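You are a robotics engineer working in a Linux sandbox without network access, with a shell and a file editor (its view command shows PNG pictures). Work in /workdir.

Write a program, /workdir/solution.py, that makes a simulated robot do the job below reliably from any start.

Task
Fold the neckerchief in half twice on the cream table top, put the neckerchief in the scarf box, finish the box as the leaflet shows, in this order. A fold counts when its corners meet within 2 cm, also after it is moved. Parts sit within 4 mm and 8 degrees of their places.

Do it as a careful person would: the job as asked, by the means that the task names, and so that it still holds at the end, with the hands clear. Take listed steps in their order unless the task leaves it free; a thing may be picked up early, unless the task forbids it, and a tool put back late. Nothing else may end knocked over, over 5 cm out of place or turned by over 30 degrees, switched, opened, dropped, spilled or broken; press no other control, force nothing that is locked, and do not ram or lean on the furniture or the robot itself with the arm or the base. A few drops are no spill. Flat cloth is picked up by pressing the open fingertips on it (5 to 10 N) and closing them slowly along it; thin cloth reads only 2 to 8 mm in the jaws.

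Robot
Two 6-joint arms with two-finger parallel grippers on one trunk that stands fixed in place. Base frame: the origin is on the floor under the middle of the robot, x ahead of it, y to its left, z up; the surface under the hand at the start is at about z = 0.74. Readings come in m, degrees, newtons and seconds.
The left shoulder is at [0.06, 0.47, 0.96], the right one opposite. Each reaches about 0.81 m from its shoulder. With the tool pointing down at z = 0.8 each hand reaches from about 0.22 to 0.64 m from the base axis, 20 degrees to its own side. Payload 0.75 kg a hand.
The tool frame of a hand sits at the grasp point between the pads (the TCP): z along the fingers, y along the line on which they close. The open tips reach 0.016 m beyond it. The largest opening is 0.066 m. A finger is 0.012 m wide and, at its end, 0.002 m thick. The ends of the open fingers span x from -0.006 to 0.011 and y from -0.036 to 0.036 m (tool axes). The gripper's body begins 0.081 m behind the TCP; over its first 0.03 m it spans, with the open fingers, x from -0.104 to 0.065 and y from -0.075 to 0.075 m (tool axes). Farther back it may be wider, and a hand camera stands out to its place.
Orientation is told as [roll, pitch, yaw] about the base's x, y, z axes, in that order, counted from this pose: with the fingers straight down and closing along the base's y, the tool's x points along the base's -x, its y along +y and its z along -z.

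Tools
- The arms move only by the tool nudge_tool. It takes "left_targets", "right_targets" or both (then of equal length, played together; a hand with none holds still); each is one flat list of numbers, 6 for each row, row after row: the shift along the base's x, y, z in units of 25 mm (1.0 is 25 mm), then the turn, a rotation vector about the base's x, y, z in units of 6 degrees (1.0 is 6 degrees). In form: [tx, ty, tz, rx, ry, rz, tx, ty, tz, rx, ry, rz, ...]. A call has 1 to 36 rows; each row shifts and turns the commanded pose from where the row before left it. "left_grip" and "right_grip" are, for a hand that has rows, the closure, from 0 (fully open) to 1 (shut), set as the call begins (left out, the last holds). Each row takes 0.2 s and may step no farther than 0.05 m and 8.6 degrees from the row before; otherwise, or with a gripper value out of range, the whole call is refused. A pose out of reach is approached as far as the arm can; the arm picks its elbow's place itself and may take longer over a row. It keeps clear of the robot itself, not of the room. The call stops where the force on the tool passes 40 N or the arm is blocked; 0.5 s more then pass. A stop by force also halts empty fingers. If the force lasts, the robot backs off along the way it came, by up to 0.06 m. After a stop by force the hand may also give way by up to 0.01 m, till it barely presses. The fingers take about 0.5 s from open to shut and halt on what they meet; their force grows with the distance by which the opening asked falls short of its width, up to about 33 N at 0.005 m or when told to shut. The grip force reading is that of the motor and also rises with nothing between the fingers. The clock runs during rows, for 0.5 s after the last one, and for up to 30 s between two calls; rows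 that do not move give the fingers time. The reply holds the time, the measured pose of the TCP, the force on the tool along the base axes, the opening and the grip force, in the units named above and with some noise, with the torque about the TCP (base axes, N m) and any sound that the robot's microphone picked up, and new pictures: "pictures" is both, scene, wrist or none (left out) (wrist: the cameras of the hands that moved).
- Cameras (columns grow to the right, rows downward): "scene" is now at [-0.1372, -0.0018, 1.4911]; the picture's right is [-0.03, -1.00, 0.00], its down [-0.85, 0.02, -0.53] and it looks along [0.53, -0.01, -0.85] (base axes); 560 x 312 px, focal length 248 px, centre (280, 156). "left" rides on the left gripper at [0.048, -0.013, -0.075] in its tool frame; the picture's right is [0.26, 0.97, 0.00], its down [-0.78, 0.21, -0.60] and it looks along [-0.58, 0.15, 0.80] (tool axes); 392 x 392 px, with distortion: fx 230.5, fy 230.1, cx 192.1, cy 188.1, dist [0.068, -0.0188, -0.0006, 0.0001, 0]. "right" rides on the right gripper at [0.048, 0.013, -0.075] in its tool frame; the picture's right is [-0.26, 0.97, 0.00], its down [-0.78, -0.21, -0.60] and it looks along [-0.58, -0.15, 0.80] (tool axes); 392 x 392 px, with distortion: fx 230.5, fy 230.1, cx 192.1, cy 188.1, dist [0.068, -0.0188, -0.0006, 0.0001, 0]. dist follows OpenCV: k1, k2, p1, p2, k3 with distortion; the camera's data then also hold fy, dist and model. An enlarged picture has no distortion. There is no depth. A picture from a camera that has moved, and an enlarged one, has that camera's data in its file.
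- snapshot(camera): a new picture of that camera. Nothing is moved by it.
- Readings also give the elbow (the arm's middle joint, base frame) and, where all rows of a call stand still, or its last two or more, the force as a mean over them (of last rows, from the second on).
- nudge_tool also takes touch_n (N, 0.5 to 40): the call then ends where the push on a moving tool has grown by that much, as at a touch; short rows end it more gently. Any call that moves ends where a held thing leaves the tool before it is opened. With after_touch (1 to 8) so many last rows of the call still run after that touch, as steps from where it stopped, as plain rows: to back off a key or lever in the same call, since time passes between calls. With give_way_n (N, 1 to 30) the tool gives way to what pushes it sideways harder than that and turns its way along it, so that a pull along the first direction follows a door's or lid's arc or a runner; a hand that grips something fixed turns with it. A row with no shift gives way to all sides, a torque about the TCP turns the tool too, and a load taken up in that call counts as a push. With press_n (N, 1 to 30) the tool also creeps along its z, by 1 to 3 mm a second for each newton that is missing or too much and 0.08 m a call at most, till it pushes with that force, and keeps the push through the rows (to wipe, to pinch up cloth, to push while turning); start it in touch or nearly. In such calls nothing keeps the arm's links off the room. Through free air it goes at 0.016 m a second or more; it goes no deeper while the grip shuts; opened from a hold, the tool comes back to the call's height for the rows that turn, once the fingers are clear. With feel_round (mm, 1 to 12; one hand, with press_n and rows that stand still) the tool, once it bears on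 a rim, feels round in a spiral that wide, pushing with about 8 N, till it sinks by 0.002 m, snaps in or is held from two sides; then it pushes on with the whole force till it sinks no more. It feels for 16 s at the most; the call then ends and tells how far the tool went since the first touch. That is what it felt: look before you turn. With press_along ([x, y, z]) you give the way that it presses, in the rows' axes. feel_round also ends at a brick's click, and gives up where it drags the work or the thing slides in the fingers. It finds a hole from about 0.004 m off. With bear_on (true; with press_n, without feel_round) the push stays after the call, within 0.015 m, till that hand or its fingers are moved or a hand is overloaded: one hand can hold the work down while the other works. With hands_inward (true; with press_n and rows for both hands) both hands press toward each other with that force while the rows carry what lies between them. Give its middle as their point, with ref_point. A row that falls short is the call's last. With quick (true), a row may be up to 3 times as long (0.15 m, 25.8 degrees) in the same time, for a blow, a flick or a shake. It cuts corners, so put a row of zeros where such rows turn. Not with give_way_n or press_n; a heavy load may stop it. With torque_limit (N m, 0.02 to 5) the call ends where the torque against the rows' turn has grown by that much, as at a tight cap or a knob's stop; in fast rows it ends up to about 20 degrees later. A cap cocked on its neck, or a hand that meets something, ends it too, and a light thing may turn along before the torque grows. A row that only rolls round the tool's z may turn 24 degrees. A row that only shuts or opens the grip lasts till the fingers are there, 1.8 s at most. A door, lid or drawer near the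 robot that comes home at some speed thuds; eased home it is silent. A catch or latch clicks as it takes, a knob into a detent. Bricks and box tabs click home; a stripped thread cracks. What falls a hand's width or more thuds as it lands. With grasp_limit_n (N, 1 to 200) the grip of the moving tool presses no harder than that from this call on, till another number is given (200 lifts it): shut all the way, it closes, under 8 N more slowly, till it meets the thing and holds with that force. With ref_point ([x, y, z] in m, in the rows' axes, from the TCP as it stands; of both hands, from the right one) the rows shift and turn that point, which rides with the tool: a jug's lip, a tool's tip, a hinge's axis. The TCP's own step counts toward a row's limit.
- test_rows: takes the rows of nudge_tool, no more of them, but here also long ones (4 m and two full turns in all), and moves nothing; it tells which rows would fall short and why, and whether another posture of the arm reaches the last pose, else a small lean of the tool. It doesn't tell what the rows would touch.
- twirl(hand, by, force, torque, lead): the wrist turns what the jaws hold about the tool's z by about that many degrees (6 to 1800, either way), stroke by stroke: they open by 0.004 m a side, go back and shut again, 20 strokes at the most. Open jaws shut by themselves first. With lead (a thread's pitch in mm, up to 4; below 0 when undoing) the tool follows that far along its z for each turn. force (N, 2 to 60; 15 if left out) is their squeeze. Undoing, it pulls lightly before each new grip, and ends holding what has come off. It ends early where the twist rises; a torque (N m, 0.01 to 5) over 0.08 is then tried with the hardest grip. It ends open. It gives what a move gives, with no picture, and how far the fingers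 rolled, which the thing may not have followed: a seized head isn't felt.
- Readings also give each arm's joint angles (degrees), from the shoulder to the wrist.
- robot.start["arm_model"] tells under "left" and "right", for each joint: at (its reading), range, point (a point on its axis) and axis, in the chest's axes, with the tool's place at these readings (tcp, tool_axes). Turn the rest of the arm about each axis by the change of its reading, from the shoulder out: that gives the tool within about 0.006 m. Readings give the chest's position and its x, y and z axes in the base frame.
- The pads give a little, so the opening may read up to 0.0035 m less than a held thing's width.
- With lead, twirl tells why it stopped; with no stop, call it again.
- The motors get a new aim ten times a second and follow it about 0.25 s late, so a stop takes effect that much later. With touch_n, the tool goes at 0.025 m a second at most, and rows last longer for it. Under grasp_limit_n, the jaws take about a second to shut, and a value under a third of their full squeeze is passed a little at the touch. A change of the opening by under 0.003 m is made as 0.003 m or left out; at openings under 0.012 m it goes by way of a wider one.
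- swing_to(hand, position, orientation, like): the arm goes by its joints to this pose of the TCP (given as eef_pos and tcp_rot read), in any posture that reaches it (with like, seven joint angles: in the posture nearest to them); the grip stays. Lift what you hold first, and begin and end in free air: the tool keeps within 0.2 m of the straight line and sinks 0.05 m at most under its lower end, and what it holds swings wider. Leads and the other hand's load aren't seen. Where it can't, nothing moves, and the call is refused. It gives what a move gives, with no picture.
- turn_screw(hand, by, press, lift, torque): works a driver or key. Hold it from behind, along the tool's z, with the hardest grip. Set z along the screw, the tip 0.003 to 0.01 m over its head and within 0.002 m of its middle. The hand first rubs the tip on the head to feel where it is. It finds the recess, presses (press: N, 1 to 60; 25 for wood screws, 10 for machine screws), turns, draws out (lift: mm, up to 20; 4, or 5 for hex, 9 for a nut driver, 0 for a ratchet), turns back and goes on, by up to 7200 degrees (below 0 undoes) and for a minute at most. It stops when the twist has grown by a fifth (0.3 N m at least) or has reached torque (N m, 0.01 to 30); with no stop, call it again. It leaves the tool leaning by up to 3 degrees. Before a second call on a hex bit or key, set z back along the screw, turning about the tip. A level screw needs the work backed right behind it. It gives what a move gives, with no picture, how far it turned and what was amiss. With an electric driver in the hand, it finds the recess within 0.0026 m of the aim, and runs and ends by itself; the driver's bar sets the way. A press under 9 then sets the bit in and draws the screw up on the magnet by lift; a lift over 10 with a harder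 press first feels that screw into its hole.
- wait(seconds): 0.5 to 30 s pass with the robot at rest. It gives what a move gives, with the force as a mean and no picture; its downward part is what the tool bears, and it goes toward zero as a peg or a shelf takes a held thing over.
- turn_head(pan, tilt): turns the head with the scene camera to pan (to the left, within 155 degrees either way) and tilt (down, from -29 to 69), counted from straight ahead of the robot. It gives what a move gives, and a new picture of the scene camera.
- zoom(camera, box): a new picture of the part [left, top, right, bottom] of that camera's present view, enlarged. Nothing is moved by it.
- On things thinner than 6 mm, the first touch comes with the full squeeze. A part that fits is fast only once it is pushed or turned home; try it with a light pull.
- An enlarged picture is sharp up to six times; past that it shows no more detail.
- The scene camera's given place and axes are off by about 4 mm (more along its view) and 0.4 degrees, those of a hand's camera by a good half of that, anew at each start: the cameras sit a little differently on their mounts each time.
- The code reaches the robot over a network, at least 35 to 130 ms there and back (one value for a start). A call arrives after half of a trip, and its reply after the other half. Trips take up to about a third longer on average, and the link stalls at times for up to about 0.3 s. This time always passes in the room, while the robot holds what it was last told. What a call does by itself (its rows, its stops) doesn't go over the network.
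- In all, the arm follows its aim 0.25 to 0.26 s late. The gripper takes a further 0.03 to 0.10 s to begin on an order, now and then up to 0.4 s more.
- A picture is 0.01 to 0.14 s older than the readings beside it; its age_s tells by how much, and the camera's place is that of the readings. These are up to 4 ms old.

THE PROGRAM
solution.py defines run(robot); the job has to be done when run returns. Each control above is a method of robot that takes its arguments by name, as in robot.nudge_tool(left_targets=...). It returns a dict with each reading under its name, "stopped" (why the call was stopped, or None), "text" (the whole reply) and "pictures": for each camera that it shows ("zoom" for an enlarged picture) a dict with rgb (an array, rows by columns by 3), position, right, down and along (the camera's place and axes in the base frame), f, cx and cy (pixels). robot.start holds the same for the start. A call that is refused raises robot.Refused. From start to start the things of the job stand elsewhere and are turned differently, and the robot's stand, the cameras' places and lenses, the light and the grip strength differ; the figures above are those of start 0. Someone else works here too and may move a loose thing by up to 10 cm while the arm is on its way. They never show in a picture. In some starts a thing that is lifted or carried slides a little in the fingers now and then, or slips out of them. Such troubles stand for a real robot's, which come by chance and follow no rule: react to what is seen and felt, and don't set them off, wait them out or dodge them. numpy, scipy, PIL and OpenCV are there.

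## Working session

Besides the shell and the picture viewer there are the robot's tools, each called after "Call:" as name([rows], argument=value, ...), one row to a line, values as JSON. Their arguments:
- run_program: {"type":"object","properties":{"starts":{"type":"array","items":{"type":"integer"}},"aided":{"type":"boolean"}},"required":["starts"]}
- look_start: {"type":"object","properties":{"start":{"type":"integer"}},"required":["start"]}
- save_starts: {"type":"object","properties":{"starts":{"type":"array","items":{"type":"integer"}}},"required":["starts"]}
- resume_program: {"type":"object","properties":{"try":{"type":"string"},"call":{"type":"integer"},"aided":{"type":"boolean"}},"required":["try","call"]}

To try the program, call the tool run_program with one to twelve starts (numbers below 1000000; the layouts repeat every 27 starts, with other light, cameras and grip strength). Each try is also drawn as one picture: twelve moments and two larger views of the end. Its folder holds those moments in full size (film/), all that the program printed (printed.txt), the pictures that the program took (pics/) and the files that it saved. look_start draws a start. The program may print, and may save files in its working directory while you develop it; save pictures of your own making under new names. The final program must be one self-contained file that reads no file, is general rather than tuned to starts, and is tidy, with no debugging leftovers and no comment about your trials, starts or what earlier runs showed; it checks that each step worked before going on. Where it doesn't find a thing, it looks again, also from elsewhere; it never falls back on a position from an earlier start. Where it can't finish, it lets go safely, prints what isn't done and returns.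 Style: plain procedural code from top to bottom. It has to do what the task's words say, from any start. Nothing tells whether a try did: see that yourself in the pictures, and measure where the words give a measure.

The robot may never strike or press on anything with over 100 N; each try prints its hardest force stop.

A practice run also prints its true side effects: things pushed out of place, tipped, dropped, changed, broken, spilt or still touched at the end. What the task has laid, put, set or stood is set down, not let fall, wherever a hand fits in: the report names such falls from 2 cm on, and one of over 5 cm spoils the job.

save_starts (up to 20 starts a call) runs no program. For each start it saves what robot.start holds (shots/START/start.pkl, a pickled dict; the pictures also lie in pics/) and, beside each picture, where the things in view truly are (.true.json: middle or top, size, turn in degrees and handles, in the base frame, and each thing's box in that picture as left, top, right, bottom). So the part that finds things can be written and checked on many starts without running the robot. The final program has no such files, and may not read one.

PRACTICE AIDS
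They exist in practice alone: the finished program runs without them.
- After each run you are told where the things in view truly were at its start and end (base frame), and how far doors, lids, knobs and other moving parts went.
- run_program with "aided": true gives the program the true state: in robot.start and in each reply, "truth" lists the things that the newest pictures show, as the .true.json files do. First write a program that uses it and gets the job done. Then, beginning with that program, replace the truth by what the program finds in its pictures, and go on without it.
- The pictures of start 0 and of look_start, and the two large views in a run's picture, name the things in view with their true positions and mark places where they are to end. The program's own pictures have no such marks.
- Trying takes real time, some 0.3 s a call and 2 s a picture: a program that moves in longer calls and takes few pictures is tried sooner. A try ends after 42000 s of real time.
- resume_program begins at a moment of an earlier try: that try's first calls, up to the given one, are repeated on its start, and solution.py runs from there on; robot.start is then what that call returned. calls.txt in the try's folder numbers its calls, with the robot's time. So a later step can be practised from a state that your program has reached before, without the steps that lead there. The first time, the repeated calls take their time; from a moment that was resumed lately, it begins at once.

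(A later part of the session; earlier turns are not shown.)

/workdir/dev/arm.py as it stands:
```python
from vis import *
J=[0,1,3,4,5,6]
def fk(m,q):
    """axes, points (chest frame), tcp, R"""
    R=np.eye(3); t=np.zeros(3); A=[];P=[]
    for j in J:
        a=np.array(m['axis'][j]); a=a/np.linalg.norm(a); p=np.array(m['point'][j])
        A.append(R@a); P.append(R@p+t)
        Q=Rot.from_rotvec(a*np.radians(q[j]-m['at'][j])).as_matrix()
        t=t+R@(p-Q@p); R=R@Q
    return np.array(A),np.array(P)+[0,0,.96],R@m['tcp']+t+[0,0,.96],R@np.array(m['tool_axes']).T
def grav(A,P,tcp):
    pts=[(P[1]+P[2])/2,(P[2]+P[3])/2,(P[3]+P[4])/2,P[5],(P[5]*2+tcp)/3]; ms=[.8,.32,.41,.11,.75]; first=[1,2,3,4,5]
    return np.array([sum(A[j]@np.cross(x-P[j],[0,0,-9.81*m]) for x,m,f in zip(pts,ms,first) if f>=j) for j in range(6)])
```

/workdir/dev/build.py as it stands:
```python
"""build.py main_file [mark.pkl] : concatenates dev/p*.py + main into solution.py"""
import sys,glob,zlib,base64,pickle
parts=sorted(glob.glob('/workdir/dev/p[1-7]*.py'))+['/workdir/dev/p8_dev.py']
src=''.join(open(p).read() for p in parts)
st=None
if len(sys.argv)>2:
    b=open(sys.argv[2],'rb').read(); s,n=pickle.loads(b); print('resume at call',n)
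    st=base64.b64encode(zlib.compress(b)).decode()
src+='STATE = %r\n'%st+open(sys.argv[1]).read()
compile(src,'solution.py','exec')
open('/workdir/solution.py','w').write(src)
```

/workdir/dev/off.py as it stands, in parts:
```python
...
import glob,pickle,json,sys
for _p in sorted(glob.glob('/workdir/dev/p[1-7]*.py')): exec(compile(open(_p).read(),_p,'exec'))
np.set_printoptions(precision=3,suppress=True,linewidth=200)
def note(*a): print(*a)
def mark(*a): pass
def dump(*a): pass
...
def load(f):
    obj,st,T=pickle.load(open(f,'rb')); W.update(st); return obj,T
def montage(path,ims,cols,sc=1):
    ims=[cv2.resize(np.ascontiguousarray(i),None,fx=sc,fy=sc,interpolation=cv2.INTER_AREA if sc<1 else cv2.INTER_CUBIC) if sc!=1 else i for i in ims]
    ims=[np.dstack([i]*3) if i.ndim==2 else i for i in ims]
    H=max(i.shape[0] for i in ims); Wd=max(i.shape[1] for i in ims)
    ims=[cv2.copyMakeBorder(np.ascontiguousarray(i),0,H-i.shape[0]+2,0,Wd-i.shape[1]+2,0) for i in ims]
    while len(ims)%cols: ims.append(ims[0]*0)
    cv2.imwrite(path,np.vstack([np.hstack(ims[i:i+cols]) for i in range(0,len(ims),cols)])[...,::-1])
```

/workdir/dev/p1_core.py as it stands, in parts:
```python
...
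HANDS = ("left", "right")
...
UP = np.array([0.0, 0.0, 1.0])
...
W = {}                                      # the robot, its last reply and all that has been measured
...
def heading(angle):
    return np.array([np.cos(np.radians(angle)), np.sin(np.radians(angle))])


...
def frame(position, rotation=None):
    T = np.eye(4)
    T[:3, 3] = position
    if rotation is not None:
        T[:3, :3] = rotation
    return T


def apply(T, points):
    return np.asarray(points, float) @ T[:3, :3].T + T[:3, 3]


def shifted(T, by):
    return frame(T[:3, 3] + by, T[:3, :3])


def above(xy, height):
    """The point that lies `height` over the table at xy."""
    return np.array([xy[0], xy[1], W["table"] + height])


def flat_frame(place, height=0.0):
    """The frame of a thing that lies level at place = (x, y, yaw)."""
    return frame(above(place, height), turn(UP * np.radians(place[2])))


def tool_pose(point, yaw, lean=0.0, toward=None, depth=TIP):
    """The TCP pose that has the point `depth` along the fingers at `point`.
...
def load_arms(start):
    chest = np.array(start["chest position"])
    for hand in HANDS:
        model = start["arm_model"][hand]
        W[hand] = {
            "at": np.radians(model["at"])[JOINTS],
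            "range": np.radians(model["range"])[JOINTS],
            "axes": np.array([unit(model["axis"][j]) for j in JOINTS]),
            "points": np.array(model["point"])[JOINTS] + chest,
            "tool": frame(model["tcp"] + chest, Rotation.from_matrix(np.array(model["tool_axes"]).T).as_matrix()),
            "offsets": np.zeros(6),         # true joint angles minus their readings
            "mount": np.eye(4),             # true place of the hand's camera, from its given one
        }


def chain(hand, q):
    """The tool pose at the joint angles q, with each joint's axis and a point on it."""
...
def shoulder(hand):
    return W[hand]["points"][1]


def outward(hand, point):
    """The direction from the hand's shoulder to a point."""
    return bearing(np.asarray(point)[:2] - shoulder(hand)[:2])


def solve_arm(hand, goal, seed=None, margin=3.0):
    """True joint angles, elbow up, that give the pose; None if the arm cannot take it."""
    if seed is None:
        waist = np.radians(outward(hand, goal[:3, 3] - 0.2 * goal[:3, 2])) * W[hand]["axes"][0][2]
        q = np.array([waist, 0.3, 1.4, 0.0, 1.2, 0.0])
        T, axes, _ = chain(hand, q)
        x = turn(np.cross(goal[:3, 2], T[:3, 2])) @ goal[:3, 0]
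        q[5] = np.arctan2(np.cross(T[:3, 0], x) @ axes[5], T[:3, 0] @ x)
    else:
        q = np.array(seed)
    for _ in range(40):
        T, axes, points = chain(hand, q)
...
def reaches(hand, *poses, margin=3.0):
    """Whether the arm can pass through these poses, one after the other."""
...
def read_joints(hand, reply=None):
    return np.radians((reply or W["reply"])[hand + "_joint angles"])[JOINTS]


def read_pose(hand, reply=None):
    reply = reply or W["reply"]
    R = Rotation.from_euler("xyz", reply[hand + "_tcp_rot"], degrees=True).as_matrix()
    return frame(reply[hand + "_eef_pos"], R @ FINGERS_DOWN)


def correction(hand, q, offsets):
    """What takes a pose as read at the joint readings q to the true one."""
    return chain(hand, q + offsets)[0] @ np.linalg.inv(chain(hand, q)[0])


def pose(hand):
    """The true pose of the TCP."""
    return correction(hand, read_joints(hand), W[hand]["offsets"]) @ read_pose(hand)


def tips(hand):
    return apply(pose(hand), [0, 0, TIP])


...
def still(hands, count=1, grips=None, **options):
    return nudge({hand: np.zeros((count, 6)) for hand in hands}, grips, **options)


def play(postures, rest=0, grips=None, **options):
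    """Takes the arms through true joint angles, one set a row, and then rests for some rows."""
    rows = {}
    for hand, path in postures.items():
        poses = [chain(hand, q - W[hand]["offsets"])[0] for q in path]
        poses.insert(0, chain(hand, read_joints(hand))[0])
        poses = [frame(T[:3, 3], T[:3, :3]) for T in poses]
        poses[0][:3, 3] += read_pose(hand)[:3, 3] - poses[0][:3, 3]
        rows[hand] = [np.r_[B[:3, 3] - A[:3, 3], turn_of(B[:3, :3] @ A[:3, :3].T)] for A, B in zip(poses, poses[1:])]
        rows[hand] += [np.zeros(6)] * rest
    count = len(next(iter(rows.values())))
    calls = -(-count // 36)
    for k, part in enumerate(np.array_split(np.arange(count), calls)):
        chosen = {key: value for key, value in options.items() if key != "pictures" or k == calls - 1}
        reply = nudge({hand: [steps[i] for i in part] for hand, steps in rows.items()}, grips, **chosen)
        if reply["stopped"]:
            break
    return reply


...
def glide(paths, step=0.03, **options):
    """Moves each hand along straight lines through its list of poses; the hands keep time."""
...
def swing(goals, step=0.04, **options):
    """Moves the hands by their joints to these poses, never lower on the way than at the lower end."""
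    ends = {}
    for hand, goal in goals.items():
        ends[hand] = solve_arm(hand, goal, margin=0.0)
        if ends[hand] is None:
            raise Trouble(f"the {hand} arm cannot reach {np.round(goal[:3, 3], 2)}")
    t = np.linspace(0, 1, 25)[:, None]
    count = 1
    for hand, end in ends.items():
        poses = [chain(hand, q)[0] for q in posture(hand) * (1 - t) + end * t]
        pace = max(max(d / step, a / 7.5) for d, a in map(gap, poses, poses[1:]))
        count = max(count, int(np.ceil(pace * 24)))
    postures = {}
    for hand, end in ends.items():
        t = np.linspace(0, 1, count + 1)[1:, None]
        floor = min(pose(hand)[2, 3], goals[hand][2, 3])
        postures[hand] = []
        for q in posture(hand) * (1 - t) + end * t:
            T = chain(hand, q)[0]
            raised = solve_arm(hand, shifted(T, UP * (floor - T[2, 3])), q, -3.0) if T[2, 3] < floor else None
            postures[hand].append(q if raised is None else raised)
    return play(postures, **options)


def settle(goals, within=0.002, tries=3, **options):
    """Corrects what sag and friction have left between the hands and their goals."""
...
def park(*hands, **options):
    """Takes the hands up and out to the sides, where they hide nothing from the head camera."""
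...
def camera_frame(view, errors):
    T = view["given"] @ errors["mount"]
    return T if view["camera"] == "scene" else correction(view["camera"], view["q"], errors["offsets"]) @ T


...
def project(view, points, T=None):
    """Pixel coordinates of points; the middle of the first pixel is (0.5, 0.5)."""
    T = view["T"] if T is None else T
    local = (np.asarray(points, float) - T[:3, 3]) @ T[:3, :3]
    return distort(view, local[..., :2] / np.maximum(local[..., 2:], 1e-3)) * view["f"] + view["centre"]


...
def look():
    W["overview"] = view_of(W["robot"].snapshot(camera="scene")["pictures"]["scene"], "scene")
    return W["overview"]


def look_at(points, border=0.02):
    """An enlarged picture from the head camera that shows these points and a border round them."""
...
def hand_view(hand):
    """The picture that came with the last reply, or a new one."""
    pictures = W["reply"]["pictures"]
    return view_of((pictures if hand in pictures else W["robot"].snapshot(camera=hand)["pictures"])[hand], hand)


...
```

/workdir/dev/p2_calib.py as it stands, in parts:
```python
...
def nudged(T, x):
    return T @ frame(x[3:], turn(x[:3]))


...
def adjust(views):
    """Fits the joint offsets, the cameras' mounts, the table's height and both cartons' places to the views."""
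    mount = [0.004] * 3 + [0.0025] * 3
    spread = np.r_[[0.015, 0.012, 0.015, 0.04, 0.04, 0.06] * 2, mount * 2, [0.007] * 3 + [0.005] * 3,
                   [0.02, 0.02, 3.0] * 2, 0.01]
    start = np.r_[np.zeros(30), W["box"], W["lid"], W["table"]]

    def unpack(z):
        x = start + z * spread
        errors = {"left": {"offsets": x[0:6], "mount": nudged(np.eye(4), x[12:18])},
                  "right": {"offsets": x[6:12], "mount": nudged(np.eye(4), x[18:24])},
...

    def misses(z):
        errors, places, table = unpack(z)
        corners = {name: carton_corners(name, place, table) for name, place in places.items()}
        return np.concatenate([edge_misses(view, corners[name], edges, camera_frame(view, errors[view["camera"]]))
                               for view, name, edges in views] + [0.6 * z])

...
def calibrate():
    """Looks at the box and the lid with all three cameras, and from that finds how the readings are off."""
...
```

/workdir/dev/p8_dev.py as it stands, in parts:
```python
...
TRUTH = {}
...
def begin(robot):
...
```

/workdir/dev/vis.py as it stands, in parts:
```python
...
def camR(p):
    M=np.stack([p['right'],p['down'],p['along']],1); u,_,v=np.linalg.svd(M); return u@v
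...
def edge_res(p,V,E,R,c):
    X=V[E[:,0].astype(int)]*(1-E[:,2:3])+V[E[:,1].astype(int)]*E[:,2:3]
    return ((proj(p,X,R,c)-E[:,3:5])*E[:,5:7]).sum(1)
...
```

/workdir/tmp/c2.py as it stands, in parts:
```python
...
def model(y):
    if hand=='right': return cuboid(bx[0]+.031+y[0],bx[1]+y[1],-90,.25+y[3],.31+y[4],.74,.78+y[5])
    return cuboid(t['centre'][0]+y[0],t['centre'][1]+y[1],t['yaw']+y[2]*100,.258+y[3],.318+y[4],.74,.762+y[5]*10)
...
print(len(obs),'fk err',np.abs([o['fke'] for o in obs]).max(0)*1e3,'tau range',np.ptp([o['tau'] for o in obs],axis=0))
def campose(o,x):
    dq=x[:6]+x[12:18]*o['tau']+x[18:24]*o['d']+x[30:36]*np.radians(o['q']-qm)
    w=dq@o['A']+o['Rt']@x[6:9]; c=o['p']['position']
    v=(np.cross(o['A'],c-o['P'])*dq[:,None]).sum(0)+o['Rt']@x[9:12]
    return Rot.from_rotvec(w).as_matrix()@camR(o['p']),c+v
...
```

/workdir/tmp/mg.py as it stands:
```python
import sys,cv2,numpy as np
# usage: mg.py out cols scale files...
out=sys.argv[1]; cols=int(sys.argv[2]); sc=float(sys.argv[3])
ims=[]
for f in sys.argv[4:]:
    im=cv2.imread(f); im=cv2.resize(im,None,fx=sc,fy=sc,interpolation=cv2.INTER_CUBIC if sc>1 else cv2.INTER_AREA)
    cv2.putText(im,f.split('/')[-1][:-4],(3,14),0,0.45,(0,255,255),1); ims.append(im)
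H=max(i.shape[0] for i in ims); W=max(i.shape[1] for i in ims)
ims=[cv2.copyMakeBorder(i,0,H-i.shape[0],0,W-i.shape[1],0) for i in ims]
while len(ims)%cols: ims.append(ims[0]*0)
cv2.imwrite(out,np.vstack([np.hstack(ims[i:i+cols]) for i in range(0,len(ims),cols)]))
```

```bash
cd /workdir; cat > tmp/c3.py <<'E'
exec(open('tmp/c2.py').read().split("def campose")[0])
names=['off']*6+['mr']*3+['mt']*3+['bt']*3+['br']*2+['len']*2+['flex']*6+['obj']*6+['lat']*2+['tw']*4
names=np.array(names)
def campose(o,x):
    g=lambda n:x[names==n]
    dq=g('off')+g('flex')*o['tau']; c=o['p']['position']; P=o['P']; A=o['A']
    br=np.r_[g('br'),0]
    u1=P[2]-P[1]; u2=P[4]-P[2]; u1/=np.linalg.norm(u1); u2/=np.linalg.norm(u2)
    w=dq@A+o['Rt']@g('mr')+br
    v=(np.cross(A,c-P)*dq[:,None]).sum(0)+o['Rt']@g('mt')+g('bt')+np.cross(br,c-P[0])+u1*g('len')[0]+u2*g('len')[1]+A[1]*g('lat')[0]+np.cross(A[1],A[0])*g('lat')[1]
    for k,(ax,pp) in enumerate([(np.cross(A[1],A[0]),P[1]),(u1,P[2]),(np.cross(A[3],A[4]),P[4]),(np.cross(A[4],A[5]),P[4])]):
        w=w+ax*g('tw')[k]; v=v+np.cross(ax,c-pp)*g('tw')[k]
    return Rot.from_rotvec(w).as_matrix()@camR(o['p']),c+v
def solve(**kw):
    pr=dict(off=.05,mr=.004,mt=.003,bt=1e-9,br=1e-9,len=1e-9,flex=1e-9,obj=1e-9,lat=1e-9,tw=1e-9); pr.update(kw)
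    sg=np.array([pr[n] for n in names]); 
    sg[names=='obj']=[1e-9,1e-9,.0001 if hand=='left' else 1e-9,.002,.002,.001]
    def res(z):
        x=z*sg; V=model(x[names=='obj'])
        return np.r_[np.concatenate([edge_res(o['p'],V,o['E'],*campose(o,x)) for o in obs]),z*.3]
    s=least_squares(res,np.zeros(len(sg)),loss='soft_l1',f_scale=.3); x=s.x*sg
    print(list(kw),'cost',round(s.cost,1),' '.join(n+str((x[names==n]*(57.3 if n in('off','mr','br','flex','tw') else 1e3)).round(2)) for n in ['off','mt','obj']+list(kw)))
solve(); solve(bt=.01); solve(len=.01); solve(bt=.01,br=.01); solve(bt=.01,flex=.01); solve(bt=.01,br=.01,flex=.01,len=.01,lat=.01,tw=.01)
E
for a in "1 right" "1 left"; do set -- $a; echo == $a; python3 tmp/c3.py runs/008_start$1 $2; done; echo; python3 tmp/c3.py runs/009_start1003 left;  python3 tmp/c3.py runs/009_start2005 right
```

```text
== 1 right
36 fk err [0.51 0.41 0.65] tau range [0.   4.48 0.67 0.68 0.61 0.  ]
[] cost 63.6 off[-0.34  0.37 -1.01  0.74  1.73  2.29] mt[-0.33  0.27  0.27] obj[-0.   -0.   -0.   -2.23 -2.67  1.16]
['bt'] cost 55.3 off[-0.17  0.24 -0.99  0.77  1.74  2.32] mt[-0.8   0.47  0.27] obj[ 0.    0.    0.   -1.94 -2.29 -5.29] bt[-0.   -1.34 -6.65]
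['len'] cost 41.2 off[-0.34  0.24 -0.9   0.74  1.73  2.  ] mt[ 0.02  0.46 -0.77] obj[ 0.    0.    0.   -2.47 -2.91  0.85] len[-1.92  1.02]
['bt', 'br'] cost 33.0 off[-0.2  -0.42 -0.88  0.76  1.77  2.16] mt[0.38 0.64 0.71] obj[-0.    0.   -0.   -1.59 -1.83 -1.96] bt[ 1.29 -1.43 -1.63] br[0.02 0.78]
['bt', 'flex'] cost 41.1 off[-0.19  0.51 -1.72  0.79  1.61  2.2 ] mt[-0.2   0.37  2.68] obj[ 0.    0.    0.   -2.33 -2.75 -2.11] bt[ 0.63 -1.14 -0.38] flex[ 0.   -0.01  0.21  0.4  -0.11 -0.  ]
['bt', 'br', 'flex', 'len', 'lat', 'tw'] cost 27.8 off[-0.22 -0.02 -1.43  0.79  1.71  2.07] mt[0.51 0.8  1.75] obj[ 0.    0.    0.    0.04  0.16 -2.08] bt[-0.65 -1.85  1.08] br[0.04 0.68] flex[ 0.   -0.02  0.1   0.11  0.   -0.  ] len[1.17 3.36] lat[ 0.03 -2.63] tw[-0.06 -0.01  0.04 -0.01]
== 1 left
40 fk err [0.35 0.53 0.56] tau range [0.   4.86 0.66 0.75 0.67 0.  ]
[] cost 217.2 off[ 0.   -0.39 -0.19  0.65  1.46 -5.73] mt[-4.6  -6.02  0.99] obj[-0.    0.   -0.05  2.64  3.44 -0.13]
['bt'] cost 32.1 off[-0.2  -0.11  0.05  0.75  1.73  0.26] mt[-1.72 -0.71 -0.38] obj[ 0.    0.   -0.    0.18  0.03 -0.08] bt[ 6.07 -1.31 -2.42]
['len'] cost 33.2 off[-0.18 -0.22  0.1   0.76  1.75  0.23] mt[-0.88 -1.02  1.94] obj[ 0.   -0.   -0.02  5.31  6.34 -0.19] len[5.96 5.91]
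['bt', 'br'] cost 30.0 off[-0.19 -0.31  0.09  0.75  1.75  0.25] mt[-1.46 -0.76 -0.12] obj[-0.   -0.   -0.    0.27  0.15 -0.07] bt[ 6.56 -1.19 -1.76] br[-0.02  0.21]
['bt', 'flex'] cost 31.1 off[-0.2  -0.32 -0.05  0.75  1.72  0.23] mt[-1.82 -0.63  0.62] obj[ 0.   -0.    0.   -0.27 -0.48 -0.07] bt[ 6.8  -1.5  -1.88] flex[-0.    0.03  0.06  0.16  0.04  0.  ]
['bt', 'br', 'flex', 'len', 'lat', 'tw'] cost 26.9 off[-0.21 -0.62  0.04  0.85  1.74  0.19] mt[-1.27 -1.13 -0.36] obj[-0.   -0.   -0.    1.25  1.4  -0.11] bt[ 6.2  -1.31 -2.73] br[0.02 0.34] flex[-0.    0.02  0.04 -0.03 -0.12  0.  ] len[1.67 1.12] lat[0.65 0.7 ] tw[-0.06 -0.03 -0.02  0.02]

16 fk err [0.34 0.69 0.7 ] tau range [0.   5.23 0.65 0.59 0.51 0.  ]
[] cost 69.2 off[ 0.34  1.57 -1.01 -1.24 -0.76 -2.2 ] mt[ 3.85  5.97 -6.99] obj[ 0.    0.    0.05 -0.59  0.    0.05]
['bt'] cost 11.0 off[ 0.12  0.25 -0.54 -1.2  -1.48 -2.25] mt[ 0.59  0.3  -3.4 ] obj[-0.    0.   -0.    0.4   0.3  -0.14] bt[-8.34 -1.26 -2.93]
['len'] cost 16.9 off[ 0.23  0.59 -0.68 -1.2  -1.47 -2.19] mt[ 0.49  1.22 -7.2 ] obj[ 0.   -0.   -0.07 -5.63 -7.03  0.53] len[-7.44 -6.08]
['bt', 'br'] cost 10.2 off[ 0.1  -0.03 -0.49 -1.23 -1.49 -2.25] mt[ 0.82  0.15 -3.23] obj[ 0.   -0.   -0.    0.64  0.64 -0.16] bt[-8.22 -1.07 -2.68] br[-0.19  0.22]
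['bt', 'flex'] cost 9.6 off[ 0.07  0.51 -0.44 -1.16 -1.54 -2.27] mt[ 0.99  0.   -4.6 ] obj[ 0.    0.   -0.    0.46  0.42  0.04] bt[-8.72 -1.34 -2.18] flex[ 0.   -0.03 -0.04 -0.08 -0.23  0.  ]
['bt', 'br', 'flex', 'len', 'lat', 'tw'] cost 7.4 off[-0.07  0.78 -0.36 -1.05 -1.62 -2.24] mt[ 0.63 -0.46 -2.52] obj[ 0.    0.    0.    0.34  0.28 -0.21] bt[-8.26 -1.   -2.12] br[-0.09 -0.02] flex[ 0.   -0.05 -0.09  0.12 -0.03 -0.  ] len[-0.01 -0.18] lat[0.63 1.3 ] tw[-0.1  -0.13  0.09 -0.02]
14 fk err [0.32 0.44 0.55] tau range [0.   2.36 0.53 0.55 0.5  0.  ]
[] cost 28.3 off[ 0.92 -0.06  0.06 -2.3  -0.56  4.  ] mt[-0.47 -0.46 -0.35] obj[-0.   -0.   -0.   -2.24 -2.61  1.16]
['bt'] cost 9.6 off[ 0.6   0.07 -0.35 -2.43 -0.63  3.63] mt[-0.11 -1.48  1.28] obj[ 0.    0.   -0.   -1.78 -2.1   0.04] bt[-4.16  2.09  0.01]
['len'] cost 17.0 off[ 0.95  0.14 -0.4  -2.33 -0.64  3.81] mt[-1.32 -1.53 -1.04] obj[-0.    0.   -0.   -4.34 -5.21  1.62] len[-3.79 -3.17]
['bt', 'br'] cost 9.5 off[ 0.61 -0.05 -0.32 -2.42 -0.62  3.63] mt[-0.07 -1.52  1.34] obj[-0.   -0.   -0.   -1.71 -2.02 -0.04] bt[-4.02  2.19  0.03] br[-0.06  0.08]
['bt', 'flex'] cost 9.2 off[ 0.59 -0.47 -0.16 -2.43 -0.64  3.63] mt[-0.13 -1.45  0.86] obj[ 0.   -0.   -0.   -2.27 -2.69 -0.12] bt[-3.21  2.39 -1.72] flex[ 0.    0.05  0.01  0.02 -0.06 -0.  ]
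['bt', 'br', 'flex', 'len', 'lat', 'tw'] cost 7.9 off[ 0.58 -0.27 -0.57 -2.48 -0.55  3.63] mt[ 0.84 -1.07  0.06] obj[-0.   -0.    0.    0.42  0.57 -0.3 ] bt[-4.99  1.4  -0.14] br[-0.13  0.5 ] flex[ 0.   -0.01  0.   -0.24 -0.13 -0.  ] len[1.67 3.44] lat[ 0.66 -3.64] tw[-0.03  0.05 -0.04 -0.02]
```

```bash
cd /workdir; python3 - <<'E'
s=open('dev/p1_core.py').read()
s=s.replace('''            "offsets": np.zeros(6),         # true joint angles minus their readings
''','''            "offsets": np.zeros(6),         # true joint angles minus their readings
            "base": np.eye(4),              # true place of the whole arm, from its given one
''')
s=s.replace('''    if seed is None:
        waist =''','''    goal = np.linalg.inv(W[hand]["base"]) @ goal
    if seed is None:
        waist =''')
s=s.replace('''def correction(hand, q, offsets):
    """What takes a pose as read at the joint readings q to the true one."""
    return chain(hand, q + offsets)[0] @ np.linalg.inv(chain(hand, q)[0])''','''def correction(hand, q, errors):
    """What takes a pose as read at the joint readings q to the true one."""
    return errors["base"] @ chain(hand, q + errors["offsets"])[0] @ np.linalg.inv(chain(hand, q)[0])''')
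s=s.replace('correction(hand, read_joints(hand), W[hand]["offsets"])','correction(hand, read_joints(hand), W[hand])')
s=s.replace('view["q"], errors["offsets"]) @ T','view["q"], errors) @ T')
s=s.replace('''            T = chain(hand, q)[0]
            raised''','''            T = W[hand]["base"] @ chain(hand, q)[0]
            raised''')
s=s.replace('''        poses = [frame(T[:3, 3], T[:3, :3]) for T in poses]
        poses[0][:3, 3] += read_pose(hand)[:3, 3] - poses[0][:3, 3]
''','''        poses[0][:3, 3] = read_pose(hand)[:3, 3]
''')
open('dev/p1_core.py','w').write(s)
s=open('dev/p2_calib.py').read()
a=s.index('    mount = [0.004]'); b=s.index('    def misses(z)')
s=s[:a]+'''    arm = [0.015, 0.01, 0.015, 0.04, 0.04, 0.06] + [0.004] * 3 + [0.002] * 3 + [0.002, 0.002, 1e-6] + [0.005] * 3
    spread = np.r_[arm * 2, [0.007] * 3 + [0.005] * 3, [0.02, 0.02, 3.0] * 2, 0.005]
    start = np.r_[np.zeros(42), W["box"], W["lid"], W["table"]]

    def unpack(z):
        x = start + z * spread
        errors = {"scene": {"mount": nudged(np.eye(4), x[36:42])}}
        for hand, part in zip(HANDS, (x[:18], x[18:36])):
            errors[hand] = {"offsets": part[:6], "mount": nudged(np.eye(4), part[6:12]),
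                            "base": nudged(frame(shoulder(hand)), part[12:]) @ frame(-shoulder(hand))}
        return errors, {"box": x[42:45], "lid": x[45:48]}, x[48]

'''+s[b:]
open('dev/p2_calib.py','w').write(s)
E
cat > dev/m_look.py <<'E'
def run(robot):
    begin(robot)
    calibrate()
    mark('cal')
    note('table',W['table'],'box',W['box'],'lid',W['lid'])
    note('true',[(t['centre'],t['yaw']) for n,t in TRUTH.items() if n in('scarf box','scarf box lid')])
    for h in HANDS: note(h,np.degrees(W[h]['offsets']),W[h]['mount'][:3,3]*1e3,(apply(W[h]['base'],shoulder(h))-shoulder(h))*1e3)
    B=flat_frame(W['box']); L=flat_frame(W['lid']); V=[]
    for k,(pb,yb,lb,pl,yl,ll) in enumerate([([.12,.06,.07],0,0,[0,0,.08],0,0),([.12,-.06,.07],0,-20,[0,0,.08],90,0),([.12,.0,.09],90,0,[-.03,0,.06],0,25),([.16,.135,.045],-90,10,[0,.03,.06],-90,25),([-.16,.0,.045],90,0,[0,-.15,.03],90,15)]):
        G={'right':tool_pose(apply(B,pb),yb,lb),'left':tool_pose(apply(L,pl),yl,ll)}
        swing({h:shifted(G[h],UP*.06) for h in HANDS}); glide({h:[G[h]] for h in HANDS},rest=3,pictures='wrist')
        V+=[hand_view(h) for h in HANDS]
        glide({h:[shifted(G[h],UP*.06)] for h in HANDS})
    park(*HANDS)
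    V+=[look_at(apply(B,[-.15,.12,.02])),look_at(apply(B,[.12,0,.02])),look_at(apply(L,[0,0,.02]))]
    dump('looks',V)
E
python3 dev/build.py dev/m_look.py
```

```text
(no output)
```

Call:
run_program(starts=[1], aided=true)

```text
start 1: the program crashed; ended at 59 s after 27 calls; force stops 0; side effects: none; picture: runs/013_start1/film.png
truly, at the start (base frame, m): neckerchief middle [0.411, -0.02, 0.761], its own corners [[0.378, 0.086, 0.741], [0.364, -0.036, 0.741], [0.48, -0.151, 0.741], [0.441, 0.03, 0.741]], 25% lying open; cream table top top [0.56, 0.0, 0.74], turned -90.0 degrees; scarf box top [0.359, -0.385, 0.744], turned -90.0 degrees; scarf box lid middle [0.38, 0.41, 0.766], turned -95.0 degrees; scent bottle middle [0.721, 0.333, 0.756], turned -116.0 degrees; cedar block middle [0.661, 0.289, 0.755], turned 177.0 degrees; ring case middle [0.594, 0.123, 0.755], turned 52.0 degrees; guest soap middle [0.64, -0.383, 0.754], turned 91.0 degrees; lip balm middle [0.58, -0.354, 0.754], turned -31.0 degrees
truly, at the end (base frame, m): neckerchief middle [0.411, -0.02, 0.761], its own corners [[0.378, 0.086, 0.741], [0.364, -0.036, 0.741], [0.48, -0.151, 0.741], [0.441, 0.03, 0.741]], 25% lying open; cream table top top [0.56, 0.0, 0.74], turned -90.0 degrees; scarf box top [0.359, -0.385, 0.744], turned -90.0 degrees; scarf box lid middle [0.38, 0.41, 0.766], turned -95.0 degrees; scent bottle middle [0.721, 0.333, 0.756], turned -116.0 degrees; cedar block middle [0.661, 0.289, 0.755], turned 177.0 degrees; ring case middle [0.594, 0.123, 0.755], turned 52.0 degrees; guest soap middle [0.64, -0.383, 0.754], turned 91.0 degrees; lip balm middle [0.58, -0.354, 0.754], turned -31.0 degrees; scarf box middle [0.39, -0.385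, 0.76], turned -90.0 degrees; leaflet middle [0.802, -0.232, 0.873], turned -91.0 degrees
Traceback (most recent call last):
  File "solution.py", line 688, in run
    swing({h:shifted(G[h],UP*.06) for h in HANDS}); glide({h:[G[h]] for h in HANDS},rest=3,pictures='wrist')
                                                    ~~~~~^^^^^^^^^^^^^^^^^^^^^^^^^^^^^^^^^^^^^^^^^^^^^^^^^^^
  File "solution.py", line 264, in glide
    raise Trouble(f"the {hand} arm cannot follow its path")
<run_path>.Trouble: the left arm cannot follow its path
```

```bash
cd /workdir; tail -n 20 runs/013_*/log.txt; cat > tmp/t2.py <<'E'
import sys; sys.path.insert(0,'dev')
from off import *
V,T=load(glob.glob('runs/013_start1/*looks.pkl')[0])
montage('tmp/a.png',[v['rgb'] for v in V[1:10:2]+V[0:10:2]+V[10:]],4)
E
python3 tmp/t2.py
```

```text
34 #19 calibrated {'left': 8, 'right': 8} 0.11796418644744061 1336
34 #20 MARK cal 20
34 #20 table 0.7398123211737148 box [ 0.387 -0.383  0.106] lid [ 0.376  0.412 -4.758]
34 #20 true [([0.38, 0.41, 0.766], -95.0), ([0.39, -0.385, 0.76], -90.0)]
34 #20 left [-0.539 -0.369  0.036  0.764  1.798  0.095] [-0.935  0.323  0.887] [ 2.283 -0.613 -1.109]
34 #20 right [ 0.217 -0.495 -0.907  0.784  1.839  2.451] [ 0.835 -0.665 -1.124] [-0.082 -1.421 -1.712]Traceback (most recent call last):
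  File "/workdir/tmp/t2.py", line 3, in <module>
    V,T=load(glob.glob('runs/013_start1/*looks.pkl')[0])
             ~~~~~~~~~~~~~~~~~~~~~~~~~~~~~~~~~~~~~~~^^^
IndexError: list index out of range
```

View /workdir/tmp/a.png

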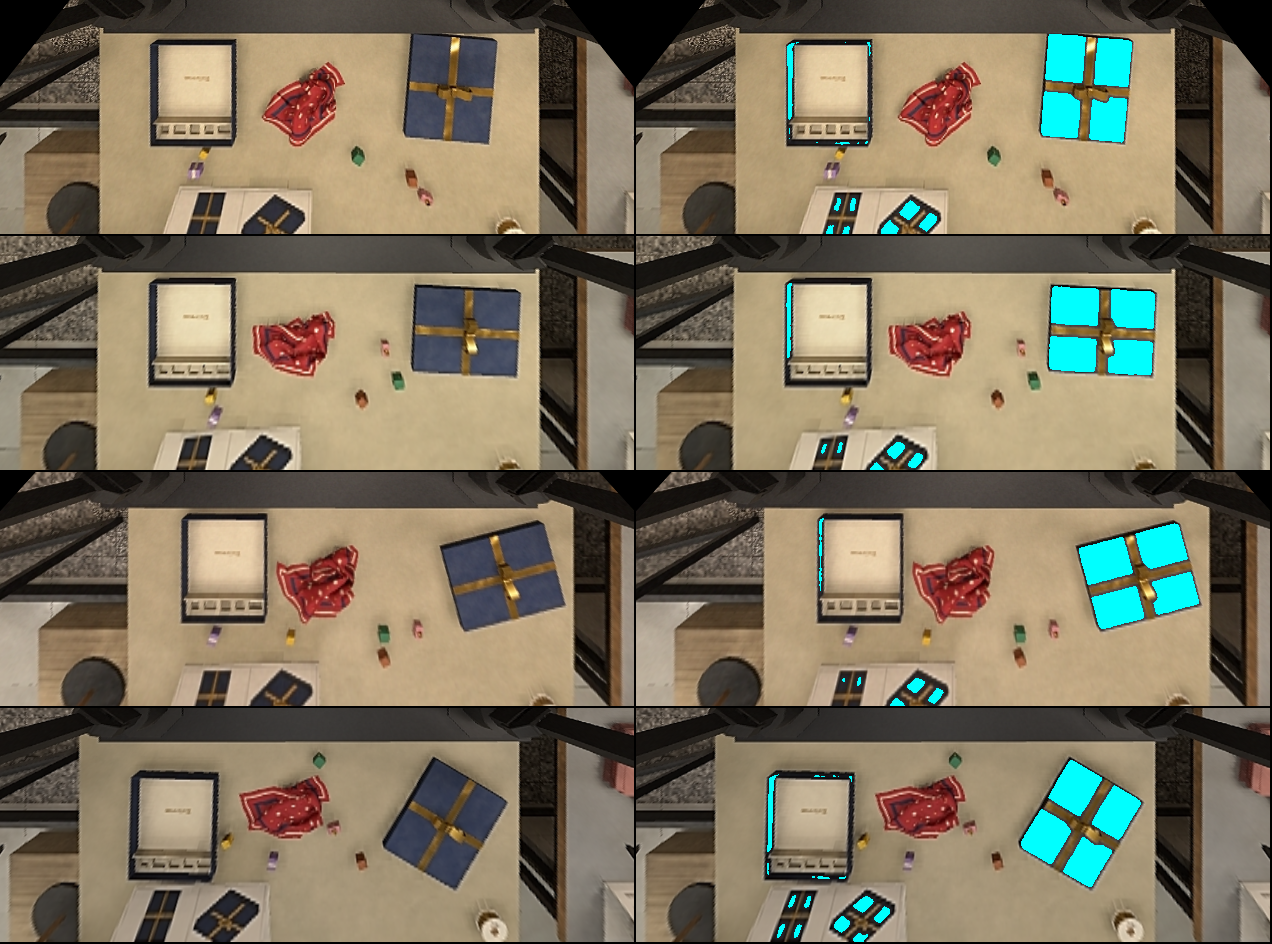

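```bash
cd /workdir; python3 tmp/mg.py tmp/a.png 3 1.3 $(ls runs/013_start1/pics/*_right.png | tail -3) $(ls runs/013_start1/pics/*_left.png | tail -3); cat runs/013_start1/calls.txt | tail -9; ls runs/013_start1/pics/*_right.png | tail -4
```

```text
19 35.2 s zoom
20 42.9 s snapshot
21 46.3 s nudge_tool
22 48.2 s nudge_tool
23 49.4 s nudge_tool
24 52.8 s nudge_tool
25 54.6 s nudge_tool
26 55.7 s nudge_tool
27 58.9 s nudge_tool
runs/013_start1/pics/016_right.png
runs/013_start1/pics/017_right.png
runs/013_start1/pics/026_right.png
runs/013_start1/pics/030_right.png
```

View /workdir/tmp/a.png

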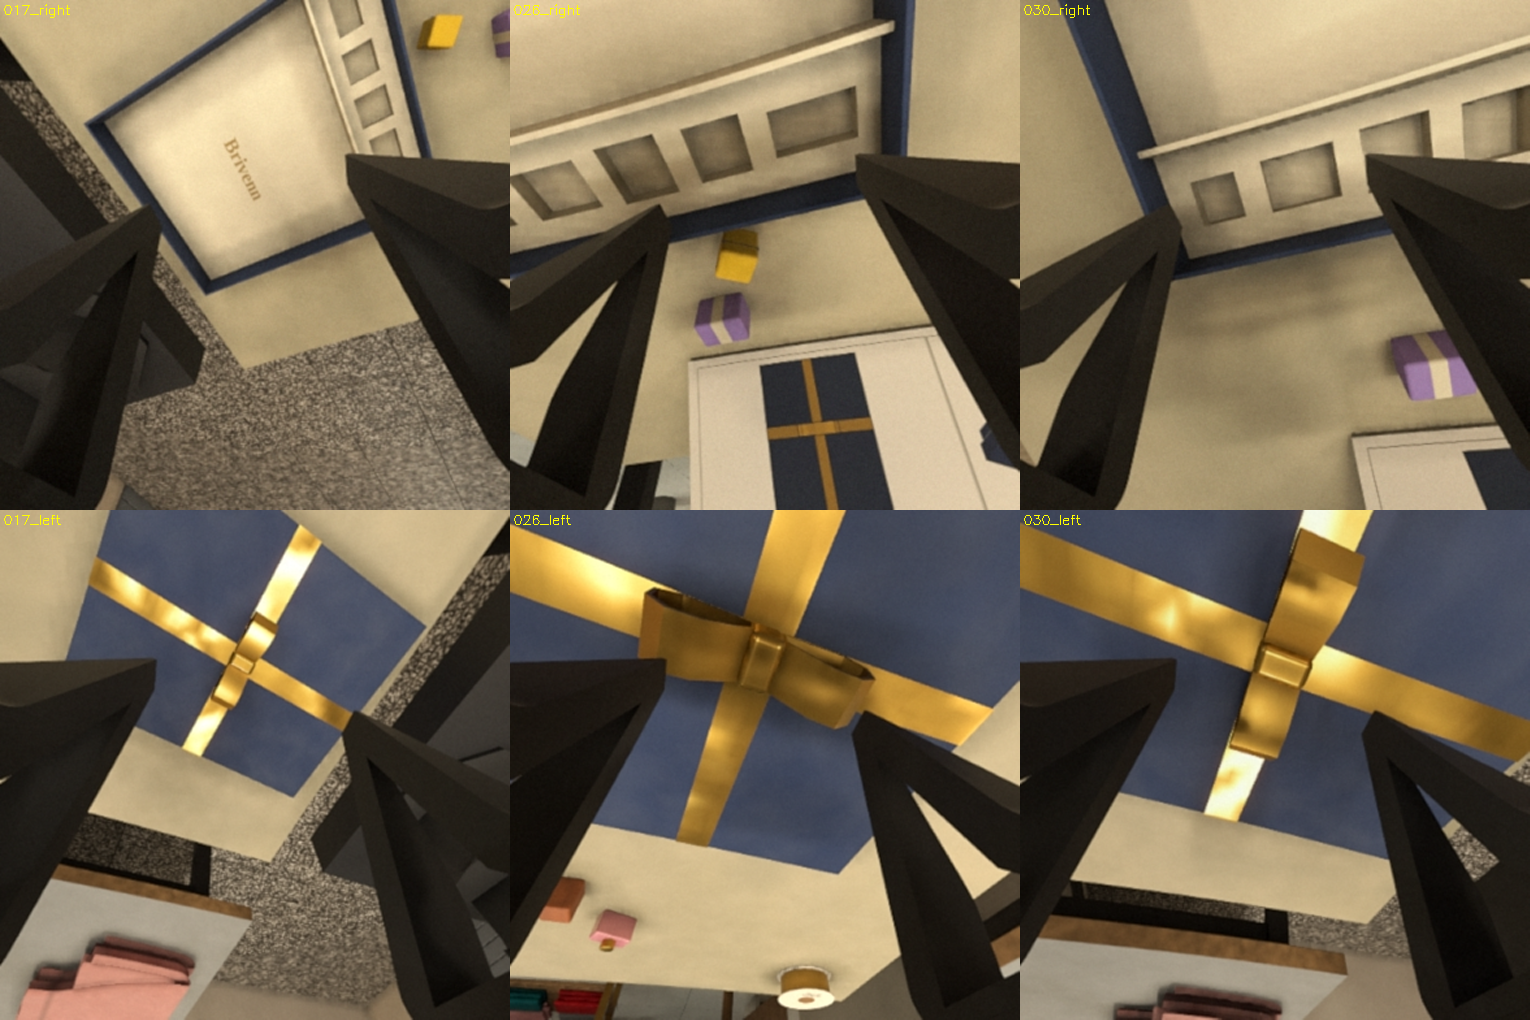

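```bash
cd /workdir
cat > dev/m_x.py <<'E'
def oc(tag=''):
    look(); t=TRUTH['neckerchief']; note(tag,np.array(t['own_corners']).ravel(),t['lies_open']); return np.array(t['own_corners'])
def st(tag,h):
    r=W['reply']; note(tag,tips(h),r[h+'_ft_force'],r[h+'_grip_width'],r[h+'_gripper_force'])
def pinch(h,xy,yaw,w,V,press=6):
    T=tool_pose(above(xy,0.004),yaw)
    swing({h:shifted(T,UP*.08)},grips={h:w}); glide({h:[shifted(T,UP*.02)]},rest=1); settle({h:shifted(T,UP*.02)}); 
    glide({h:[T]},step=.008); st('down',h)
    still([h],3,press_n=press,pictures='wrist'); st('press',h); V.append(hand_view(h))
    still([h],2,{h:0},press_n=press,pictures='wrist'); st('shut',h); V.append(hand_view(h))
    glide({h:[shifted(pose(h),UP*.05)]},step=.015,pictures='wrist'); st('up',h); V.append(hand_view(h))
def run(robot):
    begin(robot); V=[]
    c=oc(); V.append(look_at(c,.05))
    h='left'
    d=heading(-100)
    pinch(h,c[0,:2]+[-.003,.002]+d*.02,-190,.03,V); oc('pinched')
    V.append(look_at(tips(h)))
    P=np.array([0.40,0.0,1.0]); o=outward(h,P)
    yaw=-190
    path=[tool_pose([.4,.05,.9],-150,0,o),tool_pose([.4,0,1.05],o-40,30,o),tool_pose([.4,0,1.2],o,55,o),tool_pose([.4,0,1.36],o,75,o)]
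    for T in path:
        glide({h:[T]},step=.02,rest=3); st('lift',h); oc('lift')
    W['reply']=W['robot'].wait(seconds=2); oc('hang')
    V.append(look_at([[.4,0,.75],[.4,0,1.36]]))
    V.append(look_at([[.4,0,.75],[.4,0,1.05]]))
    for p,y,l in (([.3,-.3,1.0],70,55),([.55,-.25,1.0],120,55)):
        T=tool_pose(p,y,l)
        if reaches('right',T):
            swing({'right':T},rest=3,pictures='wrist'); V.append(hand_view('right'))
    park('right')
    mark('hang')
    dump('x',V)
E
cat > tmp/show.py <<'E'
import sys; sys.path.insert(0,'/workdir/dev')
from off import *
V,T=load(sorted(glob.glob(sys.argv[1]+'/*_'+(sys.argv[4] if len(sys.argv)>4 else 'x')+'.pkl'))[-1])
cols=int(sys.argv[2]); sc=float(sys.argv[3])
ims=[v['rgb'] for v in V]
ims=[cv2.resize(i,(312,312),interpolation=cv2.INTER_AREA) if i.shape[0]==392 else i for i in ims]
rows=[];cur=[];w=0
for k,i in enumerate(ims):
    i=i.copy(); cv2.putText(i,str(k),(3,16),0,.6,(255,255,0),2)
    if w+i.shape[1]>cols*312: rows.append(np.hstack(cur)); cur=[]; w=0
    cur.append(i); w+=i.shape[1]
rows.append(np.hstack(cur)); montage('/workdir/tmp/a.png',rows,1,sc)
E
python3 - <<'E'
import sys; sys.path.insert(0,'/workdir/dev')
from off import *
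W.update(pickle.load(open('/workdir/runs/013_start1/mark_cal.pkl','rb'))[0])
h='left'; o=outward(h,[.4,0,1])
for T in [tool_pose([.37,.07,.75],-190),tool_pose([.37,.07,.75],-10),tool_pose([.4,.05,.9],-150,0,o),tool_pose([.4,0,1.05],o-40,30,o),tool_pose([.4,0,1.2],o,55,o),tool_pose([.4,0,1.36],o,75,o)]:
    q=solve_arm(h,T); print(None if q is None else np.degrees(q))
E
python3 dev/build.py dev/m_x.py runs/013_start1/mark_cal.pkl
```

```text
[  52.433   44.557   78.571   -0.397   56.681 -137.397]
[52.41  44.577 78.531 -0.324 56.77  42.54 ]
[ 51.286  40.385  55.686  -0.346  83.757 -98.725]
[ 54.516  22.754  62.388  -0.533  64.748 -39.656]
[54.636 10.254 64.041 -0.749 50.608  0.453]
[54.757 13.814 39.13  -0.85  51.957  0.331]
resume at call 20
```

Call:
resume_program(try="runs/013_start1", call=20, aided=true)

```text
start 1: the program ran to its end; ended at 80 s after 25 calls; force stops 0; side effects: none; picture: runs/014_start1/film.png
truly, at the start (base frame, m): neckerchief middle [0.411, -0.02, 0.761], its own corners [[0.378, 0.086, 0.741], [0.364, -0.036, 0.741], [0.48, -0.151, 0.741], [0.441, 0.03, 0.741]], 25% lying open; cream table top top [0.56, 0.0, 0.74], turned -90.0 degrees; scarf box top [0.359, -0.385, 0.744], turned -90.0 degrees; scarf box lid middle [0.38, 0.41, 0.766], turned -95.0 degrees; scent bottle middle [0.721, 0.333, 0.756], turned -116.0 degrees; cedar block middle [0.661, 0.289, 0.755], turned 177.0 degrees; ring case middle [0.594, 0.123, 0.755], turned 52.0 degrees; guest soap middle [0.64, -0.383, 0.754], turned 91.0 degrees; lip balm middle [0.58, -0.354, 0.754], turned -31.0 degrees
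truly, at the end (base frame, m): neckerchief middle [0.411, -0.009, 0.757], its own corners [[0.38, 0.099, 0.741], [0.362, -0.024, 0.741], [0.482, -0.156, 0.741], [0.443, 0.03, 0.741]], 26% lying open; cream table top top [0.56, 0.0, 0.74], turned -90.0 degrees; scarf box top [0.359, -0.385, 0.744], turned -90.0 degrees; scarf box lid middle [0.38, 0.41, 0.766], turned -95.0 degrees; scent bottle middle [0.721, 0.333, 0.756], turned -116.0 degrees; cedar block middle [0.661, 0.289, 0.755], turned 177.0 degrees; ring case middle [0.594, 0.123, 0.755], turned 52.0 degrees; guest soap middle [0.64, -0.383, 0.754], turned 91.0 degrees; lip balm middle [0.58, -0.354, 0.754], turned -31.0 degrees; scarf box middle [0.39, -0.385, 0.76], turned -90.0 degrees
```

```bash
cd /workdir; d=runs/$(ls runs|tail -1); cat $d/log.txt; python3 tmp/show.py $d 5 1
```

```text
43 #21  [ 0.378  0.086  0.741  0.364 -0.036  0.741  0.48  -0.151  0.741  0.441  0.03   0.741] 0.25
52 #26 down [0.37  0.07  0.744] [-1.0, 1.8, 3.4] 0.03 0.1
54 #27 press [0.37  0.069 0.741] [-4.7, 6.8, 10.9] 0.0297 0.0
55 #28 shut [0.37  0.066 0.741] [-2.5, 4.3, 8.9] 0.0 19.5
56 #29 up [0.364 0.074 0.77 ] [1.1, -1.8, -5.3] 0.0 19.2
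56 #30 pinched [ 0.38   0.099  0.741  0.362 -0.024  0.741  0.482 -0.156  0.741  0.443  0.03   0.741] 0.26
59 #32 lift [0.401 0.043 0.911] [-10.3, 13.1, -2.5] 0.0 18.6
59 #33 lift [ 0.38   0.099  0.741  0.362 -0.024  0.741  0.482 -0.156  0.741  0.443  0.03   0.741] 0.26
63 #34 lift [ 0.408 -0.002  1.037] [7.6, -7.9, 1.7] 0.0 18.8
63 #35 lift [ 0.38   0.099  0.741  0.362 -0.024  0.741  0.482 -0.156  0.741  0.443  0.03   0.741] 0.26
66 #36 lift [ 0.403 -0.003  1.197] [1.9, -0.3, -5.0] 0.0 19.0
66 #37 lift [ 0.38   0.099  0.741  0.362 -0.024  0.741  0.482 -0.156  0.741  0.443  0.03   0.741] 0.26
69 #38 lift [ 0.395 -0.001  1.374] [-8.0, 10.2, -13.5] 0.0 18.6
69 #39 lift [ 0.38   0.099  0.741  0.362 -0.024  0.741  0.482 -0.156  0.741  0.443  0.03   0.741] 0.26
71 #41 hang [ 0.38   0.099  0.741  0.362 -0.024  0.741  0.482 -0.156  0.741  0.443  0.03   0.741] 0.26
80 #45 MARK hang 45
```

```bash
cd /workdir; python3 - <<'E'
import sys; sys.path.insert(0,'/workdir/dev')
from off import *
V,T=load(glob.glob('runs/014_start1/*_x.pkl')[0])
v=V[0]; im=v['rgb'].copy()
for c in [[0.378, 0.086, 0.741], [0.364, -0.036, 0.741], [0.48, -0.151, 0.741], [0.441, 0.03, 0.741]]:
    cv2.circle(im,tuple(project(v,np.array(c)+[-.003,.002,0]).astype(int)),4,(0,255,255),1)
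montage('tmp/a.png',[np.hstack([im,V[4]['rgb']]),np.hstack([v['rgb'] for v in V[1:4]])],1)
E
cat runs/014_start1/calls.txt | sed -n 1,12p
```

```text
1 4.8 s nudge_tool
2 6.1 s turn_head
3 6.2 s snapshot
4 6.5 s zoom
5 6.7 s snapshot
6 7.0 s zoom
7 11.1 s nudge_tool
8 13.9 s nudge_tool
9 16.6 s nudge_tool
10 19.3 s nudge_tool
11 21.9 s nudge_tool
12 24.8 s nudge_tool
```

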